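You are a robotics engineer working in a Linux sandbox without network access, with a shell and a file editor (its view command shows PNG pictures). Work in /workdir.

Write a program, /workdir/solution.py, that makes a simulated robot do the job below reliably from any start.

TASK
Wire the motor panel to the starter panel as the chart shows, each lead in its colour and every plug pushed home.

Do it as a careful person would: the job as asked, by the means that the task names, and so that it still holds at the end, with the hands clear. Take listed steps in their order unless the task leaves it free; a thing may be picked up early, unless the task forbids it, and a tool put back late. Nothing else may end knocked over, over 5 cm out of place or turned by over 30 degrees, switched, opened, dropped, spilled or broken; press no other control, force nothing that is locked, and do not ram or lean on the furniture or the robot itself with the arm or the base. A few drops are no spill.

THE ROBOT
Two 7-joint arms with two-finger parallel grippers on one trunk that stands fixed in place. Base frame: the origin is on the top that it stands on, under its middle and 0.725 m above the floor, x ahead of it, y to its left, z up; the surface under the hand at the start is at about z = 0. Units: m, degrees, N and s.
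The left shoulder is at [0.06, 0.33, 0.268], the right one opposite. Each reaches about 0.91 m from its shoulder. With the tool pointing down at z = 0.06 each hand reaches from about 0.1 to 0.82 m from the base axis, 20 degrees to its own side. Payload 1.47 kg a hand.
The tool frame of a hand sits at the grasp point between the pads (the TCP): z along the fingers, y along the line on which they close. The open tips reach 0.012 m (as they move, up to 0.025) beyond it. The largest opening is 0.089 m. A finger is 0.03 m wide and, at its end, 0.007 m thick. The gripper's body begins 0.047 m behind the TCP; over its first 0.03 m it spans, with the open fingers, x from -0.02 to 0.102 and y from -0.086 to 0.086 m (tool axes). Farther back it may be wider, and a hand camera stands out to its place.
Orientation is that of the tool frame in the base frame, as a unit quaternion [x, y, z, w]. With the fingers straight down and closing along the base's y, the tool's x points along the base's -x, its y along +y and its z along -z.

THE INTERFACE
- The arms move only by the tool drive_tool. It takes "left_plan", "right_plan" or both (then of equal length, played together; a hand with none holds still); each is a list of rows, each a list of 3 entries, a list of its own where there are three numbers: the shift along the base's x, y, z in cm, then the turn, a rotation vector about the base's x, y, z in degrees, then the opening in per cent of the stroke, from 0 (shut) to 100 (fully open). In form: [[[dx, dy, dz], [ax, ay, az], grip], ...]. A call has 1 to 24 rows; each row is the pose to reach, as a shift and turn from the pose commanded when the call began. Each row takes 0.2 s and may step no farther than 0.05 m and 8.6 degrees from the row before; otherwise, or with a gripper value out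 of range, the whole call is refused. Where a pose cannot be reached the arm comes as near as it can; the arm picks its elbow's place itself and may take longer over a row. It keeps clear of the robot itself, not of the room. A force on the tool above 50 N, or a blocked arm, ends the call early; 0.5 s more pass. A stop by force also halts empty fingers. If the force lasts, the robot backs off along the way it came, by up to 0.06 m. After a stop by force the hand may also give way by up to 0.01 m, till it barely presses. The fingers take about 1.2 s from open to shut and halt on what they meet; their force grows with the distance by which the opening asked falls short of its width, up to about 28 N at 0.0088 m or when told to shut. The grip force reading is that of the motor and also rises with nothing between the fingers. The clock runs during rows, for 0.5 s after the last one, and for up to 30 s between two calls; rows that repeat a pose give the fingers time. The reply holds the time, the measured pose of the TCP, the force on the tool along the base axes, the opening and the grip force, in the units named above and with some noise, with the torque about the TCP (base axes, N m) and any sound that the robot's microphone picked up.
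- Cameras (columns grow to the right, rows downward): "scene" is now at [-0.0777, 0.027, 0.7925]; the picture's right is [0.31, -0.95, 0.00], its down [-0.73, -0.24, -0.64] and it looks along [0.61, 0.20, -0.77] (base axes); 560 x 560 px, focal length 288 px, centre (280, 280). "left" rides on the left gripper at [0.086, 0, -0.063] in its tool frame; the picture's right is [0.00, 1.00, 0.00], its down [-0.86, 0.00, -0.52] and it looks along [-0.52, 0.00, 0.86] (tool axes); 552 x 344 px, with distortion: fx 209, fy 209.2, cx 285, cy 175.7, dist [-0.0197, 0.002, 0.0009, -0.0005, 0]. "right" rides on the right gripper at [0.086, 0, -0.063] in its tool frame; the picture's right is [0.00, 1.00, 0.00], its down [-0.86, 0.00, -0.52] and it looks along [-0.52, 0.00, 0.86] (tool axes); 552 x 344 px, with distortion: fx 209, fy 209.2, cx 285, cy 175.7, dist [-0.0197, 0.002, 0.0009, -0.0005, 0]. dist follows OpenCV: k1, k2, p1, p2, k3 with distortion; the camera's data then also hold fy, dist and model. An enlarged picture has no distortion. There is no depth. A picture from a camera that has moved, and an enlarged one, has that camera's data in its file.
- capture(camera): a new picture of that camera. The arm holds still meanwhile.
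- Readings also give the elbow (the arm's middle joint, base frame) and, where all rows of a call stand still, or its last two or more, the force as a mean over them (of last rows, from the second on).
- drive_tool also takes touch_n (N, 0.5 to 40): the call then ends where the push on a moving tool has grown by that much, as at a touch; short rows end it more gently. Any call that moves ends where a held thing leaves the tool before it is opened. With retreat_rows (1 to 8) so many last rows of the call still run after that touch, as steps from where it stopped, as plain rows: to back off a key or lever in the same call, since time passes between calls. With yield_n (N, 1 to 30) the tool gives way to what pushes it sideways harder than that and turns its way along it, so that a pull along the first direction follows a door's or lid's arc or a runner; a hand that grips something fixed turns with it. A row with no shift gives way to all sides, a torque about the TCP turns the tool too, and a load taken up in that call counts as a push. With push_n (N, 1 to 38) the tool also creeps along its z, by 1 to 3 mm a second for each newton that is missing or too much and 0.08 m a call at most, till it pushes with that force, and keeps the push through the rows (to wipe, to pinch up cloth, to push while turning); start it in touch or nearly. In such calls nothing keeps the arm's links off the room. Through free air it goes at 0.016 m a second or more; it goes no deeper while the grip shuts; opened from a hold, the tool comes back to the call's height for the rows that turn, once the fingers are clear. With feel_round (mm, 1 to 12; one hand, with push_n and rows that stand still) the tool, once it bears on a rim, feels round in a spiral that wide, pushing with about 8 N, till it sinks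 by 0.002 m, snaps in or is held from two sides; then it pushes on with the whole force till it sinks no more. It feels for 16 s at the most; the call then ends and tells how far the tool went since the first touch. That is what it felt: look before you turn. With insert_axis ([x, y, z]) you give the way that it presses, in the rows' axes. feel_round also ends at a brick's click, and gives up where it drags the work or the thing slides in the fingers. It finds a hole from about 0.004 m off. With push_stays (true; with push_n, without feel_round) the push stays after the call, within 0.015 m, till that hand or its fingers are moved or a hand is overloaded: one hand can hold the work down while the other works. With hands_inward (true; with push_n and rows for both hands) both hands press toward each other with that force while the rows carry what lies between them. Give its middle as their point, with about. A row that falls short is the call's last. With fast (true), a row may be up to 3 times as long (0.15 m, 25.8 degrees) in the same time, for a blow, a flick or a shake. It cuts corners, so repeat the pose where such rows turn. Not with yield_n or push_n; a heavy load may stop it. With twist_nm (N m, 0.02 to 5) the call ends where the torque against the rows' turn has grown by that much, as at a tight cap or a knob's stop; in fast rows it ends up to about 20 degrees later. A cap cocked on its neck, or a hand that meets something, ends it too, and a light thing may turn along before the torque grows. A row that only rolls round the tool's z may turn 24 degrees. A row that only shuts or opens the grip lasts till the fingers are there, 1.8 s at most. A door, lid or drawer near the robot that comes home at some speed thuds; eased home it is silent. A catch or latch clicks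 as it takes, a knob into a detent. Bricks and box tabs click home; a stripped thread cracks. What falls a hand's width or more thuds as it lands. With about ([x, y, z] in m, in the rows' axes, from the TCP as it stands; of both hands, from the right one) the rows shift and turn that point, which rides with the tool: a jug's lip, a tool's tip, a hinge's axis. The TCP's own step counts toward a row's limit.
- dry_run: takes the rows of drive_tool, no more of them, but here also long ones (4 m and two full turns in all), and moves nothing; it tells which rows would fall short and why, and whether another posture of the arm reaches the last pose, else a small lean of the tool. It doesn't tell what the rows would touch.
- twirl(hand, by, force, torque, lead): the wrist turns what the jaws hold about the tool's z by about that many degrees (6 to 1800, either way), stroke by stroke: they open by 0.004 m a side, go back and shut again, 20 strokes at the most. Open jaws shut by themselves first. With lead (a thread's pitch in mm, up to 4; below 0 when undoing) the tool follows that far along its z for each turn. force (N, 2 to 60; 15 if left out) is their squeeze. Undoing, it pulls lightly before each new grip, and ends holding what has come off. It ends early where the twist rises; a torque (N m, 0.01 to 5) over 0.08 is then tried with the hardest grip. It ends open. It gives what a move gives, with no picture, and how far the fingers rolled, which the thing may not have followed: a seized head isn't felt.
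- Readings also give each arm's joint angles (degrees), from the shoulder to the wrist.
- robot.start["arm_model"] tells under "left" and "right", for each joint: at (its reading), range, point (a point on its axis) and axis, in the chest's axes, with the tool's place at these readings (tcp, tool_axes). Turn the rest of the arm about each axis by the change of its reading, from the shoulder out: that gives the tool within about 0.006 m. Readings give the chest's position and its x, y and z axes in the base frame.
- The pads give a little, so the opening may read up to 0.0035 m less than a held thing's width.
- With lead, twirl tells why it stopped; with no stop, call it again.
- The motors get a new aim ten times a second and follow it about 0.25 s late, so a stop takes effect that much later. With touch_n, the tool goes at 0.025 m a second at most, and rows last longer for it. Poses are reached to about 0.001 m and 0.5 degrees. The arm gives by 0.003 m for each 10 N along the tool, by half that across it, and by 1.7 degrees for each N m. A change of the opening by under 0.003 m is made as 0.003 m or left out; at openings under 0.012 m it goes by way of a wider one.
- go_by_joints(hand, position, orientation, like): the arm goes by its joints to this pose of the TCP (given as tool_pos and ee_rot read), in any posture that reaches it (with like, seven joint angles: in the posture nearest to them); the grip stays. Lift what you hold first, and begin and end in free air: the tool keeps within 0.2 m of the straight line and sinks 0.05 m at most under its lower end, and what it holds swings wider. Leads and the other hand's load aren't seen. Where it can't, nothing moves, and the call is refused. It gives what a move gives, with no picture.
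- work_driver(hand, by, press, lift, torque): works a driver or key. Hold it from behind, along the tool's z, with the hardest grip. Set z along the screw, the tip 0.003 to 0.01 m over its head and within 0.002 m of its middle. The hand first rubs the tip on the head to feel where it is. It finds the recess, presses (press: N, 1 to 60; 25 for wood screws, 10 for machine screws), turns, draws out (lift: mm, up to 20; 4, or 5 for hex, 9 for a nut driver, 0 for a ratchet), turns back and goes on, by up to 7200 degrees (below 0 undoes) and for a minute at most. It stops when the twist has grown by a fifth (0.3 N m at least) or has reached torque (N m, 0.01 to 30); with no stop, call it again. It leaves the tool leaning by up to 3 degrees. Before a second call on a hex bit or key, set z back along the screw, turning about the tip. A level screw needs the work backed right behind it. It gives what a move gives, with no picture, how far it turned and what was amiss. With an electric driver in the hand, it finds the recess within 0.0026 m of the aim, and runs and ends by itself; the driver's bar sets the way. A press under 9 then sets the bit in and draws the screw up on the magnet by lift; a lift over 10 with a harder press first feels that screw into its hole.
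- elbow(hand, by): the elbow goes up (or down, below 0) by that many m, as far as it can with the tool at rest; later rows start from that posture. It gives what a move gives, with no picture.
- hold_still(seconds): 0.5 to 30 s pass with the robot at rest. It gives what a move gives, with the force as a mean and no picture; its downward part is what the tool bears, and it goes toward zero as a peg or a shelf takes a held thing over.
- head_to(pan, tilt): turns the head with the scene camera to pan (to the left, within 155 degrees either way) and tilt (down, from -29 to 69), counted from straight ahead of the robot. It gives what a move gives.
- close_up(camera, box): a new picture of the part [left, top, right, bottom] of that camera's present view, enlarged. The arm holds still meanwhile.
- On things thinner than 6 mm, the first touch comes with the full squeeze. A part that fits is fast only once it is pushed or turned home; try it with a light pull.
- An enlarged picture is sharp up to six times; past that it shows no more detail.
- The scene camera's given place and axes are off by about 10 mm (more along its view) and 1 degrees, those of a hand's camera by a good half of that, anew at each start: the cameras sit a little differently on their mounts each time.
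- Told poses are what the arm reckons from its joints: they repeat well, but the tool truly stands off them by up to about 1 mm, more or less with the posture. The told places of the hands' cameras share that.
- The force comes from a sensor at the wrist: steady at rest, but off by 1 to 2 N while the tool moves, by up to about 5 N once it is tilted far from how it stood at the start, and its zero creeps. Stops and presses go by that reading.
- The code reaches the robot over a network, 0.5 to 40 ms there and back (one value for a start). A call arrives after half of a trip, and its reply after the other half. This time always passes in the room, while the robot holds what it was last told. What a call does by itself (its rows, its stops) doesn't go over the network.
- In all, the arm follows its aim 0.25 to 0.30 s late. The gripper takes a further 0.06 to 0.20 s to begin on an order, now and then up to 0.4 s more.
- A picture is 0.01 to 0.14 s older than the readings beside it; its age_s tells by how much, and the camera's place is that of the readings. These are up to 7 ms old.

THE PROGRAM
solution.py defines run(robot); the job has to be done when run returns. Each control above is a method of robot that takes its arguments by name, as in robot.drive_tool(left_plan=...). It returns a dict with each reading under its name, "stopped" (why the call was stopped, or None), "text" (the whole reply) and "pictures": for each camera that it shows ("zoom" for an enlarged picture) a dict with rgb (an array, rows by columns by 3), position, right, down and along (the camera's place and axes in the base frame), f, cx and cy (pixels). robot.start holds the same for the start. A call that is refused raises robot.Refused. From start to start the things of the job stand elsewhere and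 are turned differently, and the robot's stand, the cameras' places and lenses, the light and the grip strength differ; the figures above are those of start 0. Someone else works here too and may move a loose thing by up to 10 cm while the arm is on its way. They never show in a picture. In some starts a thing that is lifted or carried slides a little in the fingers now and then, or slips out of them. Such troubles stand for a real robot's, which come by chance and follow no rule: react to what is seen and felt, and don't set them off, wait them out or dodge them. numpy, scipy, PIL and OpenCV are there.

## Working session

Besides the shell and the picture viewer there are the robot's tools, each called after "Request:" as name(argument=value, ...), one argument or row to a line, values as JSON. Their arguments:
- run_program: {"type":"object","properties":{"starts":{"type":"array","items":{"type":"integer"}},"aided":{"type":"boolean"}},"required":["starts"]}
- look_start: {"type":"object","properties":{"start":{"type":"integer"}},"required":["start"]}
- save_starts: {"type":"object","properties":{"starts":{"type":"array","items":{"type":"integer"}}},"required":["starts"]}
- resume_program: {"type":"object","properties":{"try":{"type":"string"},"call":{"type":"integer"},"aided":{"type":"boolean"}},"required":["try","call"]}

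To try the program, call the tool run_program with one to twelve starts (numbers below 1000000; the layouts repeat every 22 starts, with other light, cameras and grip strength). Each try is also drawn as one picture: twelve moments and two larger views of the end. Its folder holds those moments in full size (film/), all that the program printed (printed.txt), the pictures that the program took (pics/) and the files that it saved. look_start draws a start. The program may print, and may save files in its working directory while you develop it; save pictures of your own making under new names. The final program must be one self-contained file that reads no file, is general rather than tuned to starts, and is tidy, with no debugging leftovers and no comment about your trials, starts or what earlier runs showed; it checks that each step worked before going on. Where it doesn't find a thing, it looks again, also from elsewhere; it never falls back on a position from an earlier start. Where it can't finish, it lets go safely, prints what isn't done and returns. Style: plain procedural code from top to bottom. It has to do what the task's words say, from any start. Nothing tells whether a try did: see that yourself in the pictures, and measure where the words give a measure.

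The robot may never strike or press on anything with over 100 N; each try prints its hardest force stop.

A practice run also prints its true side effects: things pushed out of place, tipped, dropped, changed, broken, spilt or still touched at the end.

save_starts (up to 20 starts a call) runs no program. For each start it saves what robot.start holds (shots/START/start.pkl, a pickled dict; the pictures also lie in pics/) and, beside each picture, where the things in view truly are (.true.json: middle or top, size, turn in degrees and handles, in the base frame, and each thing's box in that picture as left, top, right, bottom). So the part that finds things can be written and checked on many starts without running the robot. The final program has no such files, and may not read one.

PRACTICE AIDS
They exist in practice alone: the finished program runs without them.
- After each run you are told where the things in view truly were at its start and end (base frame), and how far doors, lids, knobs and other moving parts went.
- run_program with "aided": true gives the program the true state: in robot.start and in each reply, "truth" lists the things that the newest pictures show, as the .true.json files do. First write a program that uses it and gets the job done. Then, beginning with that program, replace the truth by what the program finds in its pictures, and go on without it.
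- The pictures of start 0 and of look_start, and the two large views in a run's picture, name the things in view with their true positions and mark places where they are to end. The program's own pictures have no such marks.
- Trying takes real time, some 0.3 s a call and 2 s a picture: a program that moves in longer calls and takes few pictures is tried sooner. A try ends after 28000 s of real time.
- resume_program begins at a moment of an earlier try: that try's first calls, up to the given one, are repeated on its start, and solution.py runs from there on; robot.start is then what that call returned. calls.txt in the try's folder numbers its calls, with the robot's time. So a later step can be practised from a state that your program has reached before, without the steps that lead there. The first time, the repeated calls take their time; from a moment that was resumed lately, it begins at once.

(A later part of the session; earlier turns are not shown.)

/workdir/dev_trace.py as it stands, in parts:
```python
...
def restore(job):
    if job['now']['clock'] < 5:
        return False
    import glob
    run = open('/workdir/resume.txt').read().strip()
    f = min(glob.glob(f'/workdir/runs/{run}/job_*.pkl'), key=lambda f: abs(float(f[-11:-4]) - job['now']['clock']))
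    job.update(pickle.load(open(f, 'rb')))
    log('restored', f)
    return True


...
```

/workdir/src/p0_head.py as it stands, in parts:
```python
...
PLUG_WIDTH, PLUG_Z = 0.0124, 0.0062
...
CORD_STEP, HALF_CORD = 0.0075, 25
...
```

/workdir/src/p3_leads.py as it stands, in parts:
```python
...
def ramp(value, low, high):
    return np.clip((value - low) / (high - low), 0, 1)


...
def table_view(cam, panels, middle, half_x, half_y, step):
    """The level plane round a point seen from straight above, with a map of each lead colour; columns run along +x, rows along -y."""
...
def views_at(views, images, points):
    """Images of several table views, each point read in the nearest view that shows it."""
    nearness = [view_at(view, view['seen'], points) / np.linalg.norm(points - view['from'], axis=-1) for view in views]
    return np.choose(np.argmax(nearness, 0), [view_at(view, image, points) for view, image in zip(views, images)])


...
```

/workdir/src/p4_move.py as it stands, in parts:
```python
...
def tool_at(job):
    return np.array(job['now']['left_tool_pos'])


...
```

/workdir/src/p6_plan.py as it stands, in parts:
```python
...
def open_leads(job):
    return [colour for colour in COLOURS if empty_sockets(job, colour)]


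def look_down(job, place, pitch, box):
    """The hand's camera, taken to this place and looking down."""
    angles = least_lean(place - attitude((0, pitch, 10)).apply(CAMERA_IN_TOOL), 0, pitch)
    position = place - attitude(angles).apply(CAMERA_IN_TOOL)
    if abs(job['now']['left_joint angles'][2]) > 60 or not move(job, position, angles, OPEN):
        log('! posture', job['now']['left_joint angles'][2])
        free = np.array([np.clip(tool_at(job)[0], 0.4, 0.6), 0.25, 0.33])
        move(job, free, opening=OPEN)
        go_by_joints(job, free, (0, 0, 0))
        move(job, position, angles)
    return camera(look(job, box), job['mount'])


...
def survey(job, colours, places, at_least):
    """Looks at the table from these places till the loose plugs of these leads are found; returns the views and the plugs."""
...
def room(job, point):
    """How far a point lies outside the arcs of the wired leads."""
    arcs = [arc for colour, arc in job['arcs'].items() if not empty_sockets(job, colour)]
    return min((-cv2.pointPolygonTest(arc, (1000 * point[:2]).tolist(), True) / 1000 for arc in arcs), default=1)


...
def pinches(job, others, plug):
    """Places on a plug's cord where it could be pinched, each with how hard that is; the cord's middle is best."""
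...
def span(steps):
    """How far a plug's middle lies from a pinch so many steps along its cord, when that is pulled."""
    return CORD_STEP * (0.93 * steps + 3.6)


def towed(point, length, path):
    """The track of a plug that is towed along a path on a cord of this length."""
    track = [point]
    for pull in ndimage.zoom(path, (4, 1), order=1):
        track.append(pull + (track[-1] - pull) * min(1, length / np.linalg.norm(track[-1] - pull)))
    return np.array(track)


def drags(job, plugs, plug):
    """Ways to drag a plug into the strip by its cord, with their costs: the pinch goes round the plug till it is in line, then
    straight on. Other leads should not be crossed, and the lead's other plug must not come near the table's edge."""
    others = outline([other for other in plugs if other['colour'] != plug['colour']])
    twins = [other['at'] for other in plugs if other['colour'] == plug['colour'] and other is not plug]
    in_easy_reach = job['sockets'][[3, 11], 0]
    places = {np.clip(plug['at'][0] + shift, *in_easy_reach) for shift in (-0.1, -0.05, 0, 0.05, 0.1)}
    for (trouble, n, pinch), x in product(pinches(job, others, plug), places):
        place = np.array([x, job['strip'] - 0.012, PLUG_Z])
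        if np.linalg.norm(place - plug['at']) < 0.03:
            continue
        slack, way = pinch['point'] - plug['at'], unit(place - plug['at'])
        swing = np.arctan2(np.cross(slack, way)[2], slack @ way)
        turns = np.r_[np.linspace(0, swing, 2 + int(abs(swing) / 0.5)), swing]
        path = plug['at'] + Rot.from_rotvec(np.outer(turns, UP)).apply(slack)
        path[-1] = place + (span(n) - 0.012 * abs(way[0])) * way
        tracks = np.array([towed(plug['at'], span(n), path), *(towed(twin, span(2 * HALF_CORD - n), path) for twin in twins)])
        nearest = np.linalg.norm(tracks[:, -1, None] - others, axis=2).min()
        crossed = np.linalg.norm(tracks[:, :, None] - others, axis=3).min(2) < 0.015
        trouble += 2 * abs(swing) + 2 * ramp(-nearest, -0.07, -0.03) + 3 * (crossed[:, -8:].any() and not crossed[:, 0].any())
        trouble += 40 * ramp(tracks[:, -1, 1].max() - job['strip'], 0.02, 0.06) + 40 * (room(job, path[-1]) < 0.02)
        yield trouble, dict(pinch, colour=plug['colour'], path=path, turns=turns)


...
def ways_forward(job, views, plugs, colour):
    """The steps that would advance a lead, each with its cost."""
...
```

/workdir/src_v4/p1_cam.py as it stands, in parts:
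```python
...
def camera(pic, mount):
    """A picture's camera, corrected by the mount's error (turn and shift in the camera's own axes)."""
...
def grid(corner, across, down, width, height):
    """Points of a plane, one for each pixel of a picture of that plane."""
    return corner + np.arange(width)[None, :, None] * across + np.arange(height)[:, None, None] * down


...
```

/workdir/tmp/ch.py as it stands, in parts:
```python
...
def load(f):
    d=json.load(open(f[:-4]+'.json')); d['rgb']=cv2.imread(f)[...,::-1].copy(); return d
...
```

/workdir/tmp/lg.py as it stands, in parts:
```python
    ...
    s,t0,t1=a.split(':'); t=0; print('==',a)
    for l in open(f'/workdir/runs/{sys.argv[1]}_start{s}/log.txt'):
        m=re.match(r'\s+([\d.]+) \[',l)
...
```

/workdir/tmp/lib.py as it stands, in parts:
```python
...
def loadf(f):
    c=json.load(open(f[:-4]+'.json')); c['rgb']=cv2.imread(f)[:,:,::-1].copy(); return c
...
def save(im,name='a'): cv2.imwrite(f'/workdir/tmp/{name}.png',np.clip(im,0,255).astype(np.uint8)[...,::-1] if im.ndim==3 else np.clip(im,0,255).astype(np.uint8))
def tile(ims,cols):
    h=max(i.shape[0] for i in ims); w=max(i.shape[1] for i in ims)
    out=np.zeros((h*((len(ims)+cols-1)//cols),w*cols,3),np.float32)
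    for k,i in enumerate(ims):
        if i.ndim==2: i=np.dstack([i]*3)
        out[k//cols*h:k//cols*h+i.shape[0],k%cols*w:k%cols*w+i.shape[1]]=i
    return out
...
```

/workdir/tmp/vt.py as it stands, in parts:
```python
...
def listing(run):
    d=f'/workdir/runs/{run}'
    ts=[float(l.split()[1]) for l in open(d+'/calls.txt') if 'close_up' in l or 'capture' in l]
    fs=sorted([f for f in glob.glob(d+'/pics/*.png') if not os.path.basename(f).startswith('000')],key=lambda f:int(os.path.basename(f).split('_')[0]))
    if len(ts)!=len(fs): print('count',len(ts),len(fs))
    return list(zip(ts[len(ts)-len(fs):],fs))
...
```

```bash
cd /workdir; python - <<'E'
def sub(s,a,b):
    assert s.count(a)==1,(s.count(a),a)
    return s.replace(a,b)
def between(s,a,b,new):
    i=s.index(a); j=s.index(b,i); return s[:i]+new+s[j:]
p='src/p6_plan.py'; s=open(p).read()
s=between(s,'def towed(','def drags','''def towed(point, length, path):
    """Where a plug ends that is towed along a path on a cord of this length."""
    for pull in ndimage.zoom(path, (8, 1), order=1, mode='nearest'):
        point = pull + (point - pull) * min(1, length / np.linalg.norm(point - pull))
    return point


''')
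s=between(s,"        tracks = np.array([towed(","        yield trouble, dict(pinch",'''        ends = np.array([place, *(towed(twin, span(2 * HALF_CORD - n), path) for twin in twins)])
        gaps = np.linalg.norm(np.linspace([plug['at'], *twins], ends, 12)[2:, :, None] - others, axis=3).min((1, 2))
        trouble += 2 * abs(swing) + 3 * (gaps.min() < 0.015) + 2 * ramp(-gaps[-1], -0.07, -0.03)
        trouble += 40 * ramp(ends[:, 1].max() - job['strip'], 0.02, 0.06) + 40 * any(room(job, point) < 0.012 for point in path)
''')
open(p,'w').write(s)
E
./build.sh; cd tmp; cat > plan3.py <<'E'
import sys,glob,pickle,time
from lib import *
from vt import listing
def log(*a): pass
import lib; lib.log=log
ims=[]
for a in sys.argv[2:]:
    s,t=a.split(':'); t=float(t); run=f'{sys.argv[1]}_start{s}'
    f=max((f for f in glob.glob(f'/workdir/runs/{run}/job_*.pkl') if float(f[-11:-4])<=t),key=lambda f:float(f[-11:-4]))
    job=pickle.load(open(f,'rb')); job.setdefault('dragged',[]); job['now']={'left_tool_pos':[.5,.2,.3]}
    pics=[p for p in listing(run) if p[0]<=t+1][-2:]; it=iter(pics)
    def vt(job,*_):
        pic=loadf(next(it)[1]); cam=camera(pic,job['mount']); x,y,z=pic['position']
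        return table_view(cam,job['panels'],[x+z*cam['axes'][2,0]/2,y-0.01,PLUG_Z],0.6*z,0.53*z,0.0026*z)
    lib.view_table=vt
    views,plugs=lib.survey(job,open_leads(job),[(0,),(0,)],2); t0=time.time()
    ways=sorted([w for c in open_leads(job) for w in lib.ways_forward(job,views,plugs,c)],key=lambda w:w[0])
    print(a,'%.1fs'%(time.time()-t0),[(round(c,1),s['colour'].upper() if 'plug' in s else s['colour']) for c,s in ways if s][:7])
    st=0.0016; pts=grid(np.array([0.08,0.52,PLUG_Z]),np.array([st,0,0]),np.array([0,-st,0]),520,320)
    im=np.dstack([views_at(views,[v['rgb'][...,k] for v in views],pts.reshape(320,520,3)[::1].reshape(-1,3)[i:i+16640]) for k in range(3) for i in [0]]) if 0 else None
    im=np.zeros((320,520,3),np.float32)
    for r in range(0,320,40):
        for k in range(3): im[r:r+40,:,k]=views_at(views,[v['rgb'][...,k] for v in views],pts[r:r+40])
    P=lambda p:(int((p[0]-.08)/st),int((.52-p[1])/st))
    c,stp=ways[0]
    if 'path' in stp:
        for u,v in zip(stp['path'][:-1],stp['path'][1:]): cv2.line(im,P(u),P(v),(255,0,255),2)
        cv2.circle(im,P(stp['point']),5,(255,0,255),1)
    else: cv2.circle(im,P(stp['plug']['at']),12,(255,0,255),2)
    cv2.putText(im,'%s %s %.1f %s'%(a,stp['colour'],c,stp['pose'][1][1] if 'pose' in stp else ''),(3,14),0,0.5,(255,0,255),1); ims.append(im)
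save(tile(ims,3))
E
python plan3.py 025 28:705 28:934 38:1304 43:921 41:389 41:966 29:949 39:1255 33:963 33:1202 44:1337 26:1443
```

```text
1199 solution.py
28:705 0.6s [(np.float64(5.7), 'black'), (np.float64(5.8), 'black'), (np.float64(6.4), 'GREY'), (np.float64(7.0), 'grey'), (np.float64(7.5), 'grey'), (np.float64(16.5), 'yellow'), (np.float64(17.8), 'yellow')]
28:934 0.4s [(np.float64(5.5), 'GREY'), (np.float64(7.1), 'grey'), (np.float64(7.5), 'grey'), (np.float64(15.7), 'yellow'), (np.float64(16.6), 'yellow'), (np.float64(52.6), 'GREY'), (np.float64(54.2), 'YELLOW')]
38:1304 0.3s [(np.float64(8.9), 'black'), (np.float64(9.1), 'black'), (np.float64(52.1), 'BLACK'), (np.float64(53.5), 'BLACK')]
43:921 0.2s [(np.float64(6.5), 'yellow'), (np.float64(6.6), 'yellow'), (np.float64(50.5), 'YELLOW'), (np.float64(52.1), 'YELLOW')]
41:389 0.5s [(np.float64(8.0), 'RED'), (np.float64(8.9), 'yellow'), (np.float64(9.0), 'yellow'), (np.float64(11.6), 'blue'), (np.float64(13.6), 'red'), (np.float64(13.8), 'blue'), (np.float64(14.0), 'red')]
41:966 0.1s [(np.float64(5.7), 'black'), (np.float64(5.9), 'black'), (np.float64(52.0), 'BLACK'), (np.float64(53.4), 'BLACK')]
29:949 0.4s [(np.float64(7.3), 'black'), (np.float64(7.3), 'black'), (np.float64(8.7), 'grey'), (np.float64(9.3), 'grey'), (np.float64(10.7), 'yellow'), (np.float64(11.9), 'yellow'), (np.float64(18.2), 'GREY')]
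39:1255 0.1s [(np.float64(5.0), 'black'), (np.float64(5.7), 'black'), (np.float64(10.6), 'BLACK'), (np.float64(16.0), 'BLACK')]
33:963 0.3s [(np.float64(10.4), 'red'), (np.float64(10.6), 'blue'), (np.float64(10.7), 'blue'), (np.float64(12.3), 'black'), (np.float64(12.4), 'black'), (np.float64(12.4), 'red'), (np.float64(18.3), 'BLUE')]
33:1202 0.2s [(np.float64(5.9), 'red'), (np.float64(6.1), 'red'), (np.float64(11.7), 'RED'), (np.float64(11.8), 'RED'), (np.float64(14.8), 'black'), (np.float64(14.9), 'black'), (np.float64(55.9), 'BLACK')]
44:1337 0.3s [(np.float64(5.2), 'red'), (np.float64(5.4), 'red'), (np.float64(11.6), 'black'), (np.float64(12.4), 'black'), (np.float64(13.7), 'RED'), (14, 'grey'), (np.float64(15.7), 'RED')]
26:1443 0.1s [(np.float64(5.3), 'yellow'), (np.float64(5.4), 'yellow'), (np.float64(8.2), 'GREY'), (14, 'grey'), (np.float64(50.8), 'YELLOW'), (np.float64(52.4), 'YELLOW')]
```

View /workdir/tmp/a.png

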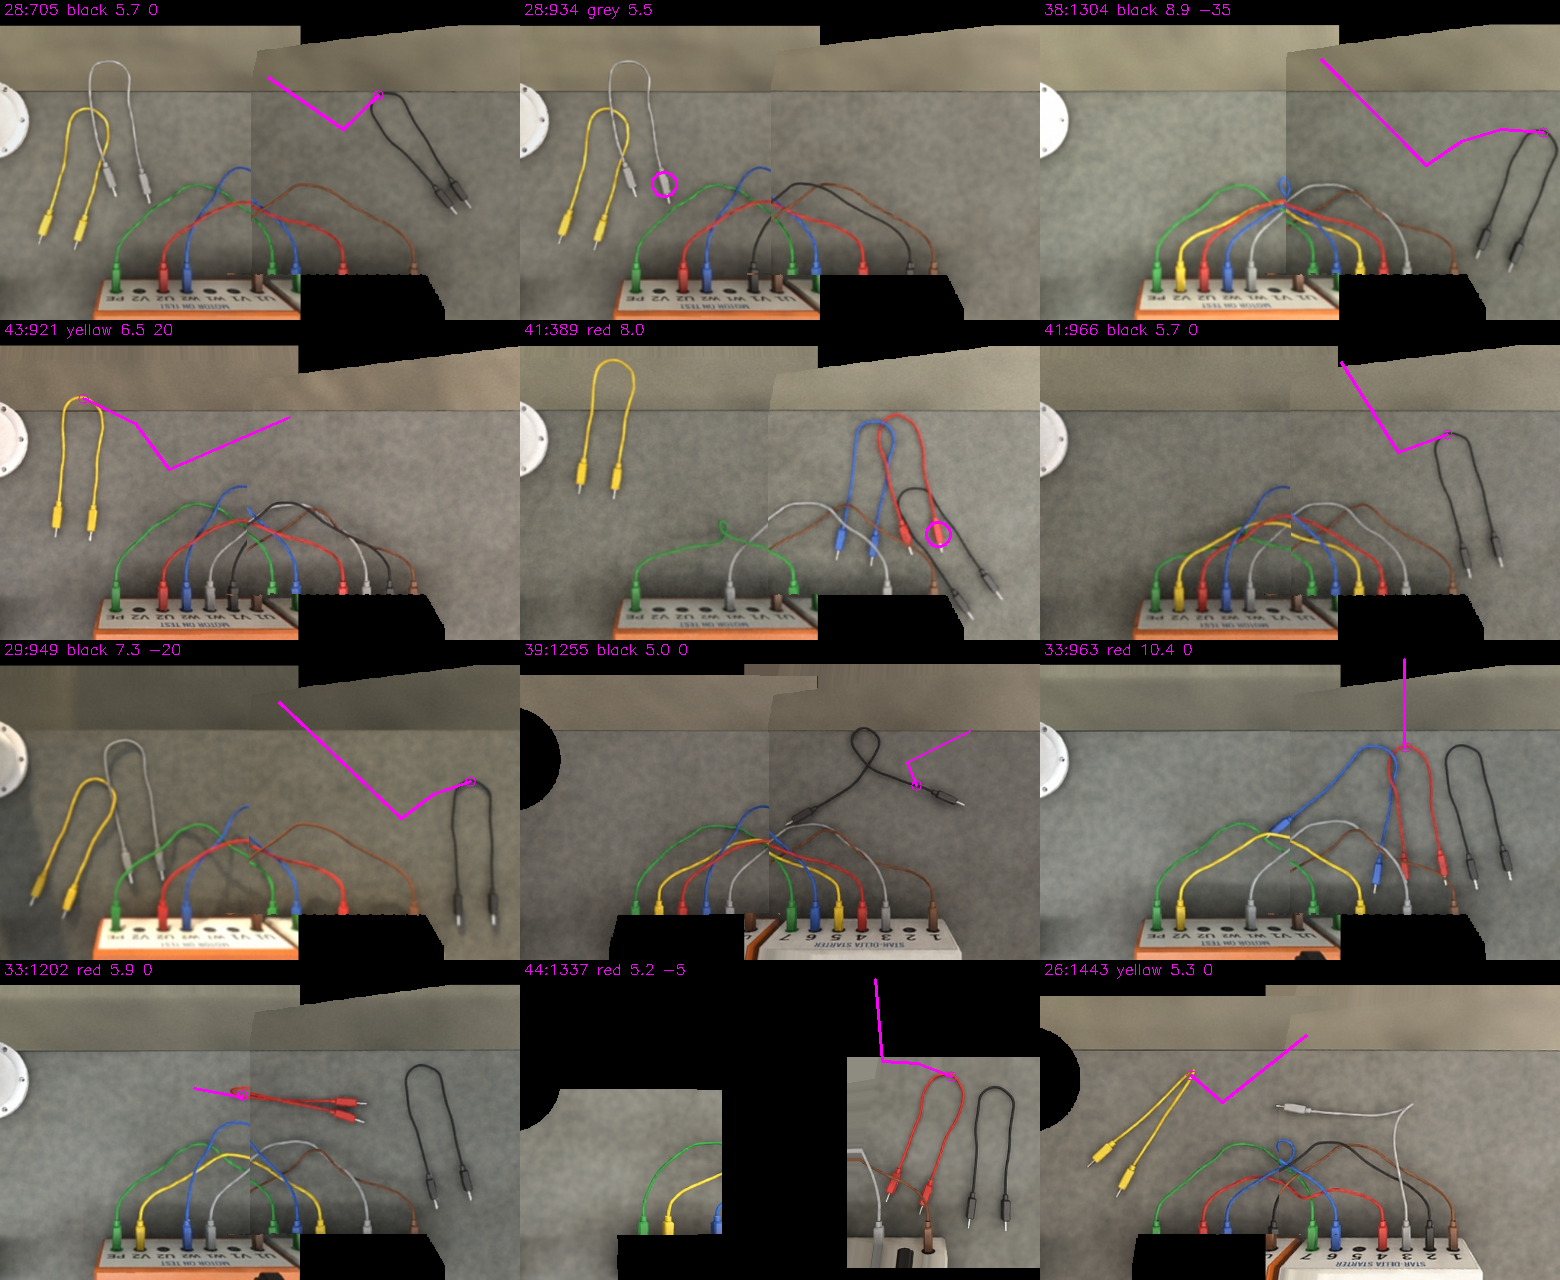

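```bash
cd /workdir; python - <<'E'
def sub(s,a,b):
    assert s.count(a)==1,(s.count(a),a)
    return s.replace(a,b)
p='src/p6_plan.py'; s=open(p).read()
s=sub(s,'''    for (trouble, n, pinch), x in product(pinches(job, others, plug), places):
        place = np.array([x, job['strip'] - 0.012, PLUG_Z])
        if np.linalg.norm(place - plug['at']) < 0.03:''','''    for (trouble, n, pinch), x, out in product(pinches(job, others, plug), places, (-0.012, 0.012)):
        place = np.array([x, job['strip'] + out, PLUG_Z])
        if np.linalg.norm(place - plug['at']) < 0.025:''')
s=sub(s,"trouble += 2 * abs(swing) + 3 *","trouble += 2 * abs(swing) + 5 * ramp(-way[0], 0.9, 0.97) + 2 * (out > 0) + 3 *")
open(p,'w').write(s)
E
echo 40 > steps.txt; ./build.sh; cd tmp; python plan3.py 025 28:705 38:1304 43:921 33:1202 | cut -c1-150; timeout 500 python mock.py 3 11 2>&1 | tail
```

```text
1199 solution.py
28:705 0.5s [(np.float64(5.7), 'black'), (np.float64(5.8), 'black'), (np.float64(6.4), 'GREY'), (np.float64(7.0), 'grey'), (np.float64(7.5), 'grey'), 
38:1304 0.2s [(np.float64(8.9), 'black'), (np.float64(9.1), 'black'), (np.float64(52.1), 'BLACK'), (np.float64(53.5), 'BLACK')]
43:921 0.3s [(np.float64(6.5), 'yellow'), (np.float64(6.6), 'yellow'), (np.float64(50.5), 'YELLOW'), (np.float64(52.1), 'YELLOW')]
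33:1202 0.3s [(np.float64(8.9), 'red'), (np.float64(11.0), 'red'), (np.float64(11.7), 'RED'), (np.float64(11.8), 'RED'), (np.float64(14.7), 'black'), 
Not wired: brown, black, grey, red, yellow, green.
seated 2 341.49999999999886
42.36621284484863
Not wired: brown, black, grey, red, yellow, green.
seated 2 320.399999999999
45.50057077407837
Not wired: brown, black, grey, red, yellow, green.
seated 2 324.79999999999893
33.59508466720581
```

Request:
run_program(
  starts=[28,38,39,43,33,41,29,44,26,45,46,47],
)

```text
start 28: the program ran to its end; ended at 1476 s after 734 calls; force stops 0; side effects: none; picture: runs/026_start28/film.png
truly, at the start (base frame, m): brown test lead middle [0.503, 0.298, 0.003]; brown plug middle [0.514, 0.175, 0.006], turned 175.0 degrees; brown plug middle [0.465, 0.182, 0.006], turned 170.0 degrees; black test lead middle [0.734, 0.312, 0.005]; black plug middle [0.815, 0.224, 0.006], turned -148.0 degrees; black plug middle [0.78, 0.197, 0.006], turned -153.0 degrees; grey test lead middle [0.259, 0.347, 0.003]; grey plug middle [0.311, 0.225, 0.006], turned -165.0 degrees; grey plug middle [0.255, 0.235, 0.006], turned -161.0 degrees; red test lead middle [0.702, 0.298, 0.004]; red plug middle [0.723, 0.165, 0.006], turned -180.0 degrees; red plug middle [0.661, 0.194, 0.006], turned -179.0 degrees; yellow test lead middle [0.209, 0.271, 0.003]; yellow plug middle [0.206, 0.151, 0.006], turned 163.0 degrees; yellow plug middle [0.15, 0.16, 0.006], turned 161.0 degrees; blue test lead middle [0.59, 0.279, 0.003]
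truly, at the end (base frame, m): brown test lead middle [0.602, 0.181, 0.024]; brown plug middle [0.734, 0.088, 0.05], turned -179.0 degrees; brown plug middle [0.47, 0.088, 0.05], turned 180.0 degrees; black test lead middle [0.569, 0.181, 0.03]; black plug middle [0.436, 0.088, 0.05], turned 0.0 degrees; black plug middle [0.7, 0.088, 0.05], turned 0.0 degrees; grey test lead middle [0.535, 0.181, 0.025]; grey plug middle [0.666, 0.088, 0.05], turned -180.0 degrees; grey plug middle [0.402, 0.088, 0.05], turned 180.0 degrees; red test lead middle [0.483, 0.171, 0.03]; red plug middle [0.632, 0.088, 0.05], turned -180.0 degrees; red plug middle [0.334, 0.088, 0.05], turned 180.0 degrees; yellow test lead middle [0.449, 0.172, 0.034]; yellow plug middle [0.598, 0.088, 0.05], turned 40.0 degrees; yellow plug middle [0.3, 0.088, 0.05], turned 180.0 degrees; blue test lead middle [0.467, 0.193, 0.021]
All seven leads are wired.
seated 14 1476.1

start 38: the program ran to its end; ended at 989 s after 507 calls; force stops 0; side effects: none; picture: runs/026_start38/film.png
truly, at the start (base frame, m): brown test lead middle [0.495, 0.312, 0.003]; brown plug middle [0.519, 0.191, 0.006], turned 178.0 degrees; brown plug middle [0.463, 0.193, 0.006], turned 178.0 degrees; black test lead middle [0.859, 0.235, 0.003]; black plug middle [0.839, 0.114, 0.006], turned 158.0 degrees; black plug middle [0.787, 0.135, 0.006], turned 158.0 degrees; grey test lead middle [0.354, 0.326, 0.004]; grey plug middle [0.305, 0.227, 0.006], turned 136.0 degrees; grey plug middle [0.27, 0.227, 0.006], turned 148.0 degrees; red test lead middle [0.703, 0.277, 0.003]; red plug middle [0.717, 0.155, 0.006], turned 173.0 degrees; red plug middle [0.661, 0.162, 0.006], turned 173.0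 degrees; yellow test lead middle [0.172, 0.159, 0.003]; yellow plug middle [0.175, 0.036, 0.006], turned 168.0 degrees; yellow plug middle [0.12, 0.047, 0.006], turned 168.0 degrees; blue test lead middle [0.595, 0.301, 0.003]
truly, at the end (base frame, m): brown test lead middle [0.602, 0.179, 0.022]; brown plug middle [0.47, 0.088, 0.05], turned 180.0 degrees; black test lead middle [0.568, 0.182, 0.029]; black plug middle [0.7, 0.088, 0.05], turned -180.0 degrees; black plug middle [0.436, 0.088, 0.05], turned -180.0 degrees; grey test lead middle [0.533, 0.182, 0.025]; grey plug middle [0.666, 0.088, 0.05], turned -180.0 degrees; grey plug middle [0.402, 0.088, 0.05], turned 180.0 degrees; red test lead middle [0.483, 0.172, 0.032]; red plug middle [0.632, 0.088, 0.05], turned -180.0 degrees; red plug middle [0.334, 0.088, 0.05], turned 180.0 degrees; yellow test lead middle [0.448, 0.162, 0.028]; yellow plug middle [0.3, 0.088, 0.05], turned 100.0 degrees; yellow plug middle [0.598, 0.088, 0.05], turned -180.0 degrees; blue test lead middle [0.462, 0.19, 0.03]; blue plug middle [0.368, 0.088, 0.05], turned 12.0 degrees
All seven leads are wired.
seated 14 989.5

start 39: the program ran to its end; ended at 971 s after 502 calls; force stops 0; side effects: none; picture: runs/026_start39/film.png
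truly, at the start (base frame, m): brown test lead middle [0.485, 0.328, 0.003]; brown plug middle [0.527, 0.207, 0.006], turned -166.0 degrees; brown plug middle [0.479, 0.213, 0.006], turned -167.0 degrees; black test lead middle [0.841, 0.221, 0.003]; black plug middle [0.871, 0.102, 0.006], turned -179.0 degrees; black plug middle [0.815, 0.101, 0.006], turned -179.0 degrees; grey test lead middle [0.319, 0.287, 0.003]; grey plug middle [0.34, 0.165, 0.006], turned 176.0 degrees; grey plug middle [0.284, 0.169, 0.006], turned 176.0 degrees; red test lead middle [0.743, 0.251, 0.003]; red plug middle [0.778, 0.134, 0.006], turned -177.0 degrees; red plug middle [0.722, 0.13, 0.006], turned -177.0 degrees; yellow test lead middle [0.125, 0.133, 0.003]; yellow plug middle [0.183, 0.025, 0.006], turned -165.0 degrees; yellow plug middle [0.129, 0.01, 0.006], turned -165.0 degrees; blue test lead middle [0.623, 0.28, 0.003]
truly, at the end (base frame, m): brown test lead middle [0.602, 0.18, 0.023]; brown plug middle [0.47, 0.088, 0.05], turned 180.0 degrees; black test lead middle [0.567, 0.183, 0.031]; black plug middle [0.7, 0.088, 0.05], turned -180.0 degrees; black plug middle [0.436, 0.088, 0.05], turned 180.0 degrees; grey test lead middle [0.536, 0.181, 0.024]; grey plug middle [0.402, 0.088, 0.05], turned 180.0 degrees; red test lead middle [0.483, 0.174, 0.036]; red plug middle [0.632, 0.088, 0.05], turned -180.0 degrees; red plug middle [0.334, 0.089, 0.05], turned 180.0 degrees; yellow test lead middle [0.45, 0.152, 0.035]; yellow plug middle [0.3, 0.088, 0.05], turned 179.0 degrees; blue test lead middle [0.463, 0.191, 0.029]; blue plug middle [0.368, 0.088, 0.05], turned 31.0 degrees; green test lead middle [0.399, 0.181, 0.025]; green plug middle [0.53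, 0.088, 0.05], turned -180.0 degrees
All seven leads are wired.
seated 14 971.0

start 43: the program ran to its end; ended at 1114 s after 570 calls; force stops 0; side effects: none; picture: runs/026_start43/film.png
truly, at the start (base frame, m): brown test lead middle [0.502, 0.247, 0.003]; brown plug middle [0.531, 0.128, 0.006], turned -180.0 degrees; brown plug middle [0.475, 0.127, 0.006], turned -180.0 degrees; black test lead middle [0.799, 0.294, 0.003]; black plug middle [0.826, 0.174, 0.006], turned 179.0 degrees; black plug middle [0.77, 0.175, 0.006], turned 179.0 degrees; grey test lead middle [0.288, 0.286, 0.003]; grey plug middle [0.325, 0.169, 0.006], turned -176.0 degrees; grey plug middle [0.269, 0.165, 0.006], turned -176.0 degrees; red test lead middle [0.689, 0.251, 0.003]; red plug middle [0.721, 0.132, 0.006], turned -178.0 degrees; red plug middle [0.665, 0.131, 0.006], turned -178.0 degrees; yellow test lead middle [0.21, 0.319, 0.003]; yellow plug middle [0.227, 0.197, 0.006], turned 174.0 degrees; yellow plug middle [0.171, 0.202, 0.006], turned 174.0 degrees; blue test lead middle [0.607, 0.28, 0.003]
truly, at the end (base frame, m): brown test lead middle [0.603, 0.18, 0.023]; brown plug middle [0.734, 0.088, 0.05], turned -180.0 degrees; brown plug middle [0.47, 0.088, 0.05], turned 180.0 degrees; black test lead middle [0.568, 0.182, 0.031]; black plug middle [0.436, 0.088, 0.05], turned -180.0 degrees; grey test lead middle [0.535, 0.182, 0.026]; grey plug middle [0.402, 0.088, 0.05], turned 180.0 degrees; red test lead middle [0.484, 0.17, 0.027]; red plug middle [0.632, 0.088, 0.05], turned -180.0 degrees; red plug middle [0.334, 0.089, 0.05], turned 180.0 degrees; yellow test lead middle [0.447, 0.169, 0.037]; yellow plug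 middle [0.3, 0.089, 0.05], turned 98.0 degrees; blue test lead middle [0.462, 0.192, 0.026]; blue plug middle [0.368, 0.088, 0.05], turned 0.0 degrees; blue plug middle [0.564, 0.088, 0.05], turned -180.0 degrees; green test lead middle [0.399, 0.181, 0.024]
All seven leads are wired.
seated 14 1114.2

start 33: the program ran to its end; ended at 1112 s after 545 calls; force stops 0; side effects: none; picture: runs/026_start33/film.png
truly, at the start (base frame, m): brown test lead middle [0.497, 0.322, 0.004]; brown plug middle [0.524, 0.199, 0.006], turned 179.0 degrees; brown plug middle [0.459, 0.205, 0.006], turned 178.0 degrees; black test lead middle [0.769, 0.273, 0.003]; black plug middle [0.825, 0.164, 0.006], turned -166.0 degrees; black plug middle [0.77, 0.15, 0.006], turned -166.0 degrees; grey test lead middle [0.255, 0.309, 0.003]; grey plug middle [0.337, 0.217, 0.006], turned -151.0 degrees; grey plug middle [0.288, 0.19, 0.006], turned -151.0 degrees; red test lead middle [0.69, 0.274, 0.004]; red plug middle [0.726, 0.15, 0.006], turned -173.0 degrees; red plug middle [0.667, 0.159, 0.006], turned -173.0 degrees; yellow test lead middle [0.122, 0.18, 0.003]; yellow plug middle [0.177, 0.07, 0.006], turned -167.0 degrees; yellow plug middle [0.122, 0.057, 0.006], turned -167.0 degrees; blue test lead middle [0.619, 0.271, 0.004]
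truly, at the end (base frame, m): brown test lead middle [0.602, 0.18, 0.023]; brown plug middle [0.734, 0.088, 0.05], turned -180.0 degrees; brown plug middle [0.47, 0.088, 0.05], turned 180.0 degrees; black test lead middle [0.567, 0.182, 0.03]; black plug middle [0.7, 0.088, 0.05], turned -180.0 degrees; black plug middle [0.436, 0.088, 0.05], turned -180.0 degrees; grey test lead middle [0.535, 0.181, 0.024]; grey plug middle [0.666, 0.088, 0.05], turned -180.0 degrees; grey plug middle [0.402, 0.088, 0.05], turned 180.0 degrees; red test lead middle [0.483, 0.174, 0.036]; red plug middle [0.632, 0.088, 0.05], turned -180.0 degrees; red plug middle [0.334, 0.088, 0.05], turned 179.0 degrees; yellow test lead middle [0.448, 0.166, 0.032]; yellow plug middle [0.3, 0.089, 0.05], turned 142.0 degrees; yellow plug middle [0.598, 0.088, 0.05], turned -180.0 degrees; blue test lead middle [0.464, 0.191, 0.028]
All seven leads are wired.
seated 14 1112.2

start 41: the program ran to its end; ended at 962 s after 504 calls; force stops 0; side effects: none; picture: runs/026_start41/film.png
truly, at the start (base frame, m): brown test lead middle [0.5, 0.259, 0.003]; brown plug middle [0.537, 0.14, 0.006], turned -174.0 degrees; brown plug middle [0.481, 0.138, 0.006], turned -180.0 degrees; black test lead middle [0.741, 0.18, 0.003]; black plug middle [0.832, 0.098, 0.006], turned -145.0 degrees; black plug middle [0.787, 0.066, 0.006], turned -145.0 degrees; grey test lead middle [0.325, 0.293, 0.003]; grey plug middle [0.326, 0.169, 0.006], turned 167.0 degrees; grey plug middle [0.271, 0.182, 0.006], turned 167.0 degrees; red test lead middle [0.694, 0.291, 0.005]; red plug middle [0.747, 0.177, 0.007], turned -168.0 degrees; red plug middle [0.695, 0.173, 0.008],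 turned -162.0 degrees; yellow test lead middle [0.223, 0.385, 0.0]; yellow plug middle [0.233, 0.263, 0.006], turned 172.0 degrees; yellow plug middle [0.178, 0.271, 0.006], turned 172.0 degrees; blue test lead middle [0.637, 0.279, 0.004]
truly, at the end (base frame, m): brown test lead middle [0.602, 0.18, 0.024]; brown plug middle [0.734, 0.088, 0.05], turned -180.0 degrees; brown plug middle [0.47, 0.088, 0.05], turned 180.0 degrees; black test lead middle [0.568, 0.181, 0.029]; black plug middle [0.7, 0.088, 0.05], turned -180.0 degrees; black plug middle [0.436, 0.088, 0.05], turned 180.0 degrees; grey test lead middle [0.535, 0.181, 0.024]; grey plug middle [0.666, 0.088, 0.05], turned -180.0 degrees; grey plug middle [0.402, 0.088, 0.05], turned 180.0 degrees; red test lead middle [0.482, 0.172, 0.031]; red plug middle [0.632, 0.088, 0.05], turned -180.0 degrees; red plug middle [0.334, 0.088, 0.05], turned 180.0 degrees; yellow test lead middle [0.448, 0.164, 0.034]; yellow plug middle [0.3, 0.089, 0.05], turned 147.0 degrees; yellow plug middle [0.598, 0.088, 0.05], turned -180.0 degrees; blue test lead middle [0.465, 0.195, 0.026]
All seven leads are wired.
seated 14 961.6

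start 29: the program ran to its end; ended at 1007 s after 518 calls; force stops 0; side effects: none; picture: runs/026_start29/film.png
truly, at the start (base frame, m): brown test lead middle [0.494, 0.273, 0.003]; brown plug middle [0.516, 0.151, 0.006], turned 177.0 degrees; brown plug middle [0.46, 0.154, 0.006], turned 177.0 degrees; black test lead middle [0.836, 0.216, 0.003]; black plug middle [0.867, 0.097, 0.006], turned -178.0 degrees; black plug middle [0.811, 0.095, 0.006], turned -178.0 degrees; grey test lead middle [0.288, 0.281, 0.005]; grey plug middle [0.336, 0.166, 0.006], turned -171.0 degrees; grey plug middle [0.284, 0.16, 0.006], turned -168.0 degrees; red test lead middle [0.695, 0.267, 0.003]; red plug middle [0.726, 0.148, 0.006], turned -178.0 degrees; red plug middle [0.67, 0.147, 0.006], turned -178.0 degrees; yellow test lead middle [0.212, 0.223, 0.004]; yellow plug middle [0.19, 0.103, 0.006], turned 159.0 degrees; yellow plug middle [0.14, 0.124, 0.006], turned 157.0 degrees; blue test lead middle [0.591, 0.297, 0.003]
truly, at the end (base frame, m): brown test lead middle [0.601, 0.177, 0.022]; brown plug middle [0.47, 0.088, 0.05], turned 0.0 degrees; brown plug middle [0.734, 0.088, 0.05], turned -180.0 degrees; black test lead middle [0.568, 0.181, 0.026]; black plug middle [0.7, 0.088, 0.05], turned -180.0 degrees; black plug middle [0.436, 0.088, 0.05], turned 180.0 degrees; grey test lead middle [0.535, 0.182, 0.027]; grey plug middle [0.402, 0.088, 0.05], turned 180.0 degrees; red test lead middle [0.484, 0.169, 0.027]; red plug middle [0.632, 0.088, 0.05], turned -180.0 degrees; red plug middle [0.334, 0.088, 0.05], turned 180.0 degrees; yellow test lead middle [0.449, 0.173, 0.038]; yellow plug middle [0.3, 0.088, 0.05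], turned 0.0 degrees; blue test lead middle [0.466, 0.195, 0.024]; blue plug middle [0.564, 0.088, 0.05], turned -180.0 degrees; blue plug middle [0.368, 0.088, 0.05], turned 180.0 degrees
All seven leads are wired.
seated 14 1007.2

start 44: the program ran to its end; ended at 1124 s after 579 calls; force stops 0; side effects: none; picture: runs/026_start44/film.png
truly, at the start (base frame, m): brown test lead middle [0.486, 0.273, 0.003]; brown plug middle [0.526, 0.157, 0.006], turned -175.0 degrees; brown plug middle [0.47, 0.151, 0.006], turned -175.0 degrees; black test lead middle [0.838, 0.237, 0.003]; black plug middle [0.857, 0.116, 0.006], turned -180.0 degrees; black plug middle [0.801, 0.119, 0.006], turned 173.0 degrees; grey test lead middle [0.359, 0.376, 0.001]; grey plug middle [0.385, 0.256, 0.006], turned 179.0 degrees; grey plug middle [0.329, 0.257, 0.006], turned 179.0 degrees; red test lead middle [0.743, 0.262, 0.003]; red plug middle [0.728, 0.14, 0.006], turned 161.0 degrees; red plug middle [0.676, 0.16, 0.006], turned 158.0 degrees; yellow test lead middle [0.211, 0.291, 0.003]; yellow plug middle [0.247, 0.173, 0.006], turned -176.0 degrees; yellow plug middle [0.191, 0.169, 0.006], turned -176.0 degrees; blue test lead middle [0.571, 0.306, 0.003]
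truly, at the end (base frame, m): brown test lead middle [0.597, 0.177, 0.029]; brown plug middle [0.47, 0.088, 0.05], turned 0.0 degrees; brown plug middle [0.734, 0.088, 0.05], turned -180.0 degrees; black test lead middle [0.569, 0.184, 0.034]; black plug middle [0.7, 0.088, 0.05], turned 180.0 degrees; black plug middle [0.436, 0.088, 0.05], turned 180.0 degrees; grey test lead middle [0.531, 0.176, 0.03]; grey plug middle [0.402, 0.088, 0.05], turned 115.0 degrees; red test lead middle [0.483, 0.168, 0.025]; red plug middle [0.632, 0.088, 0.05], turned -180.0 degrees; red plug middle [0.334, 0.088, 0.05], turned 180.0 degrees; yellow test lead middle [0.45, 0.168, 0.024]; yellow plug middle [0.598, 0.088, 0.05], turned -179.0 degrees; yellow plug middle [0.3, 0.088, 0.05], turned 180.0 degrees; blue test lead middle [0.466, 0.194, 0.023]; blue plug middle [0.564, 0.088, 0.05], turned -180.0 degrees
All seven leads are wired.
seated 14 1124.2

start 26: the program ran to its end; ended at 1155 s after 611 calls; force stops 0; side effects: none; picture: runs/026_start26/film.png
truly, at the start (base frame, m): brown test lead middle [0.498, 0.303, 0.003]; brown plug middle [0.524, 0.182, 0.006], turned 179.0 degrees; brown plug middle [0.468, 0.183, 0.006], turned 179.0 degrees; black test lead middle [0.795, 0.237, 0.003]; black plug middle [0.853, 0.128, 0.006], turned -165.0 degrees; black plug middle [0.799, 0.114, 0.006], turned -165.0 degrees; grey test lead middle [0.28, 0.334, 0.003]; grey plug middle [0.338, 0.225, 0.006], turned -168.0 degrees; grey plug middle [0.284, 0.212, 0.007], turned -168.0 degrees; red test lead middle [0.691, 0.301, 0.003]; red plug middle [0.714, 0.18, 0.006], turned 177.0 degrees; red plug middle [0.658, 0.183, 0.006], turned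 177.0 degrees; yellow test lead middle [0.252, 0.306, 0.004]; yellow plug middle [0.24, 0.184, 0.006], turned 162.0 degrees; yellow plug middle [0.187, 0.202, 0.006], turned 161.0 degrees; blue test lead middle [0.593, 0.253, 0.003]
truly, at the end (base frame, m): brown test lead middle [0.603, 0.18, 0.023]; brown plug middle [0.47, 0.088, 0.05], turned 180.0 degrees; black test lead middle [0.568, 0.181, 0.027]; black plug middle [0.7, 0.088, 0.05], turned -180.0 degrees; black plug middle [0.436, 0.088, 0.05], turned -180.0 degrees; grey test lead middle [0.532, 0.178, 0.033]; grey plug middle [0.402, 0.088, 0.05], turned 26.0 degrees; red test lead middle [0.484, 0.17, 0.028]; red plug middle [0.632, 0.088, 0.05], turned -180.0 degrees; red plug middle [0.334, 0.088, 0.05], turned 180.0 degrees; yellow test lead middle [0.451, 0.173, 0.038]; yellow plug middle [0.598, 0.088, 0.05], turned -173.0 degrees; yellow plug middle [0.3, 0.088, 0.05], turned 180.0 degrees; blue test lead middle [0.466, 0.195, 0.024]; blue plug middle [0.564, 0.088, 0.05], turned -180.0 degrees; blue plug middle [0.368, 0.088, 0.05], turned 180.0 degrees
All seven leads are wired.
seated 14 1154.7

start 45: the program ran to its end; ended at 980 s after 503 calls; force stops 0; side effects: none; picture: runs/026_start45/film.png
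truly, at the start (base frame, m): brown test lead middle [0.55, 0.332, 0.003]; brown plug middle [0.593, 0.217, 0.006], turned -173.0 degrees; brown plug middle [0.537, 0.21, 0.006], turned -173.0 degrees; black test lead middle [0.835, 0.263, 0.003]; black plug middle [0.854, 0.142, 0.006], turned 176.0 degrees; black plug middle [0.798, 0.146, 0.006], turned 176.0 degrees; grey test lead middle [0.296, 0.318, 0.004]; grey plug middle [0.327, 0.198, 0.006], turned -177.0 degrees; grey plug middle [0.275, 0.197, 0.006], turned 179.0 degrees; red test lead middle [0.716, 0.284, 0.003]; red plug middle [0.728, 0.162, 0.006], turned 172.0 degrees; red plug middle [0.672, 0.17, 0.006], turned 172.0 degrees; yellow test lead middle [0.231, 0.37, 0.001]; yellow plug middle [0.226, 0.252, 0.006], turned 162.0 degrees; yellow plug middle [0.173, 0.258, 0.006], turned 165.0 degrees; blue test lead middle [0.565, 0.238, 0.004]
truly, at the end (base frame, m): brown test lead middle [0.602, 0.18, 0.025]; brown plug middle [0.47, 0.088, 0.05], turned 180.0 degrees; black test lead middle [0.569, 0.182, 0.029]; black plug middle [0.7, 0.088, 0.05], turned -180.0 degrees; black plug middle [0.436, 0.088, 0.05], turned 180.0 degrees; grey test lead middle [0.534, 0.181, 0.024]; grey plug middle [0.666, 0.088, 0.05], turned -180.0 degrees; grey plug middle [0.402, 0.088, 0.05], turned 180.0 degrees; red test lead middle [0.484, 0.17, 0.027]; red plug middle [0.632, 0.088, 0.05], turned -180.0 degrees; red plug middle [0.334, 0.088, 0.05], turned 180.0 degrees; yellow test lead middle [0.45, 0.172, 0.031]; yellow plug middle [0.598, 0.088, 0.05], turned -180.0 degrees; yellow plug middle [0.3, 0.089, 0.05], turned 180.0 degrees; blue test lead middle [0.452, 0.192, 0.027]; blue plug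 middle [0.368, 0.088, 0.05], turned 0.0 degrees
All seven leads are wired.
seated 14 980.2

start 46: the program ran to its end; ended at 1063 s after 528 calls; force stops 0; side effects: none; picture: runs/026_start46/film.png
truly, at the start (base frame, m): brown test lead middle [0.482, 0.258, 0.003]; brown plug middle [0.529, 0.144, 0.006], turned -170.0 degrees; brown plug middle [0.474, 0.135, 0.006], turned -170.0 degrees; black test lead middle [0.882, 0.235, 0.003]; black plug middle [0.873, 0.112, 0.006], turned 163.0 degrees; black plug middle [0.82, 0.128, 0.006], turned 163.0 degrees; grey test lead middle [0.296, 0.255, 0.003]; grey plug middle [0.325, 0.136, 0.006], turned -180.0 degrees; grey plug middle [0.269, 0.135, 0.006], turned -180.0 degrees; red test lead middle [0.719, 0.256, 0.003]; red plug middle [0.727, 0.133, 0.006], turned 171.0 degrees; red plug middle [0.672, 0.142, 0.006], turned 171.0 degrees; yellow test lead middle [0.191, 0.16, 0.003]; yellow plug middle [0.195, 0.037, 0.006], turned 169.0 degrees; yellow plug middle [0.14, 0.048, 0.006], turned 169.0 degrees; blue test lead middle [0.586, 0.303, 0.003]
truly, at the end (base frame, m): brown test lead middle [0.602, 0.181, 0.024]; brown plug middle [0.734, 0.088, 0.05], turned -180.0 degrees; brown plug middle [0.47, 0.088, 0.05], turned 180.0 degrees; black test lead middle [0.568, 0.182, 0.028]; black plug middle [0.7, 0.088, 0.05], turned -180.0 degrees; black plug middle [0.436, 0.088, 0.05], turned -180.0 degrees; grey test lead middle [0.534, 0.183, 0.029]; grey plug middle [0.402, 0.088, 0.05], turned 180.0 degrees; red test lead middle [0.484, 0.17, 0.027]; red plug middle [0.632, 0.088, 0.05], turned -180.0 degrees; red plug middle [0.334, 0.088, 0.05], turned 180.0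 degrees; yellow test lead middle [0.449, 0.166, 0.031]; yellow plug middle [0.3, 0.088, 0.05], turned 0.0 degrees; blue test lead middle [0.465, 0.195, 0.024]; blue plug middle [0.564, 0.088, 0.05], turned -180.0 degrees; blue plug middle [0.368, 0.088, 0.05], turned 180.0 degrees
All seven leads are wired.
seated 14 1063.1

start 47: the program ran to its end; ended at 873 s after 457 calls; force stops 0; side effects: none; picture: runs/026_start47/film.png
truly, at the start (base frame, m): brown test lead middle [0.56, 0.245, 0.003]; brown plug middle [0.529, 0.126, 0.006], turned 152.0 degrees; brown plug middle [0.479, 0.151, 0.006], turned 153.0 degrees; black test lead middle [0.754, 0.193, 0.003]; black plug middle [0.84, 0.105, 0.006], turned -148.0 degrees; black plug middle [0.793, 0.075, 0.006], turned -148.0 degrees; grey test lead middle [0.277, 0.272, 0.003]; grey plug middle [0.337, 0.164, 0.006], turned -161.0 degrees; grey plug middle [0.283, 0.149, 0.006], turned -170.0 degrees; red test lead middle [0.648, 0.259, 0.005]; red plug middle [0.724, 0.16, 0.006], turned -156.0 degrees; red plug middle [0.673, 0.14, 0.006], turned -154.0 degrees; yellow test lead middle [0.2, 0.199, 0.003]; yellow plug middle [0.182, 0.076, 0.006], turned 159.0 degrees; yellow plug middle [0.131, 0.099, 0.006], turned 158.0 degrees; blue test lead middle [0.604, 0.281, 0.005]
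truly, at the end (base frame, m): brown test lead middle [0.602, 0.18, 0.024]; brown plug middle [0.734, 0.088, 0.05], turned -180.0 degrees; brown plug middle [0.47, 0.088, 0.05], turned 180.0 degrees; black test lead middle [0.569, 0.182, 0.027]; black plug middle [0.7, 0.088, 0.05], turned -180.0 degrees; black plug middle [0.436, 0.088, 0.05], turned 180.0 degrees; grey test lead middle [0.535, 0.183, 0.029]; grey plug middle [0.666, 0.088, 0.05], turned -180.0 degrees; grey plug middle [0.402, 0.088, 0.05], turned 180.0 degrees; red test lead middle [0.484, 0.171, 0.029]; red plug middle [0.632, 0.088, 0.05], turned -180.0 degrees; red plug middle [0.334, 0.088, 0.05], turned 179.0 degrees; yellow test lead middle [0.448, 0.165, 0.028]; yellow plug middle [0.3, 0.089, 0.05], turned 61.0 degrees; yellow plug middle [0.598, 0.088, 0.05], turned -180.0 degrees; blue test lead middle [0.466, 0.195, 0.024]
All seven leads are wired.
seated 14 872.7
```

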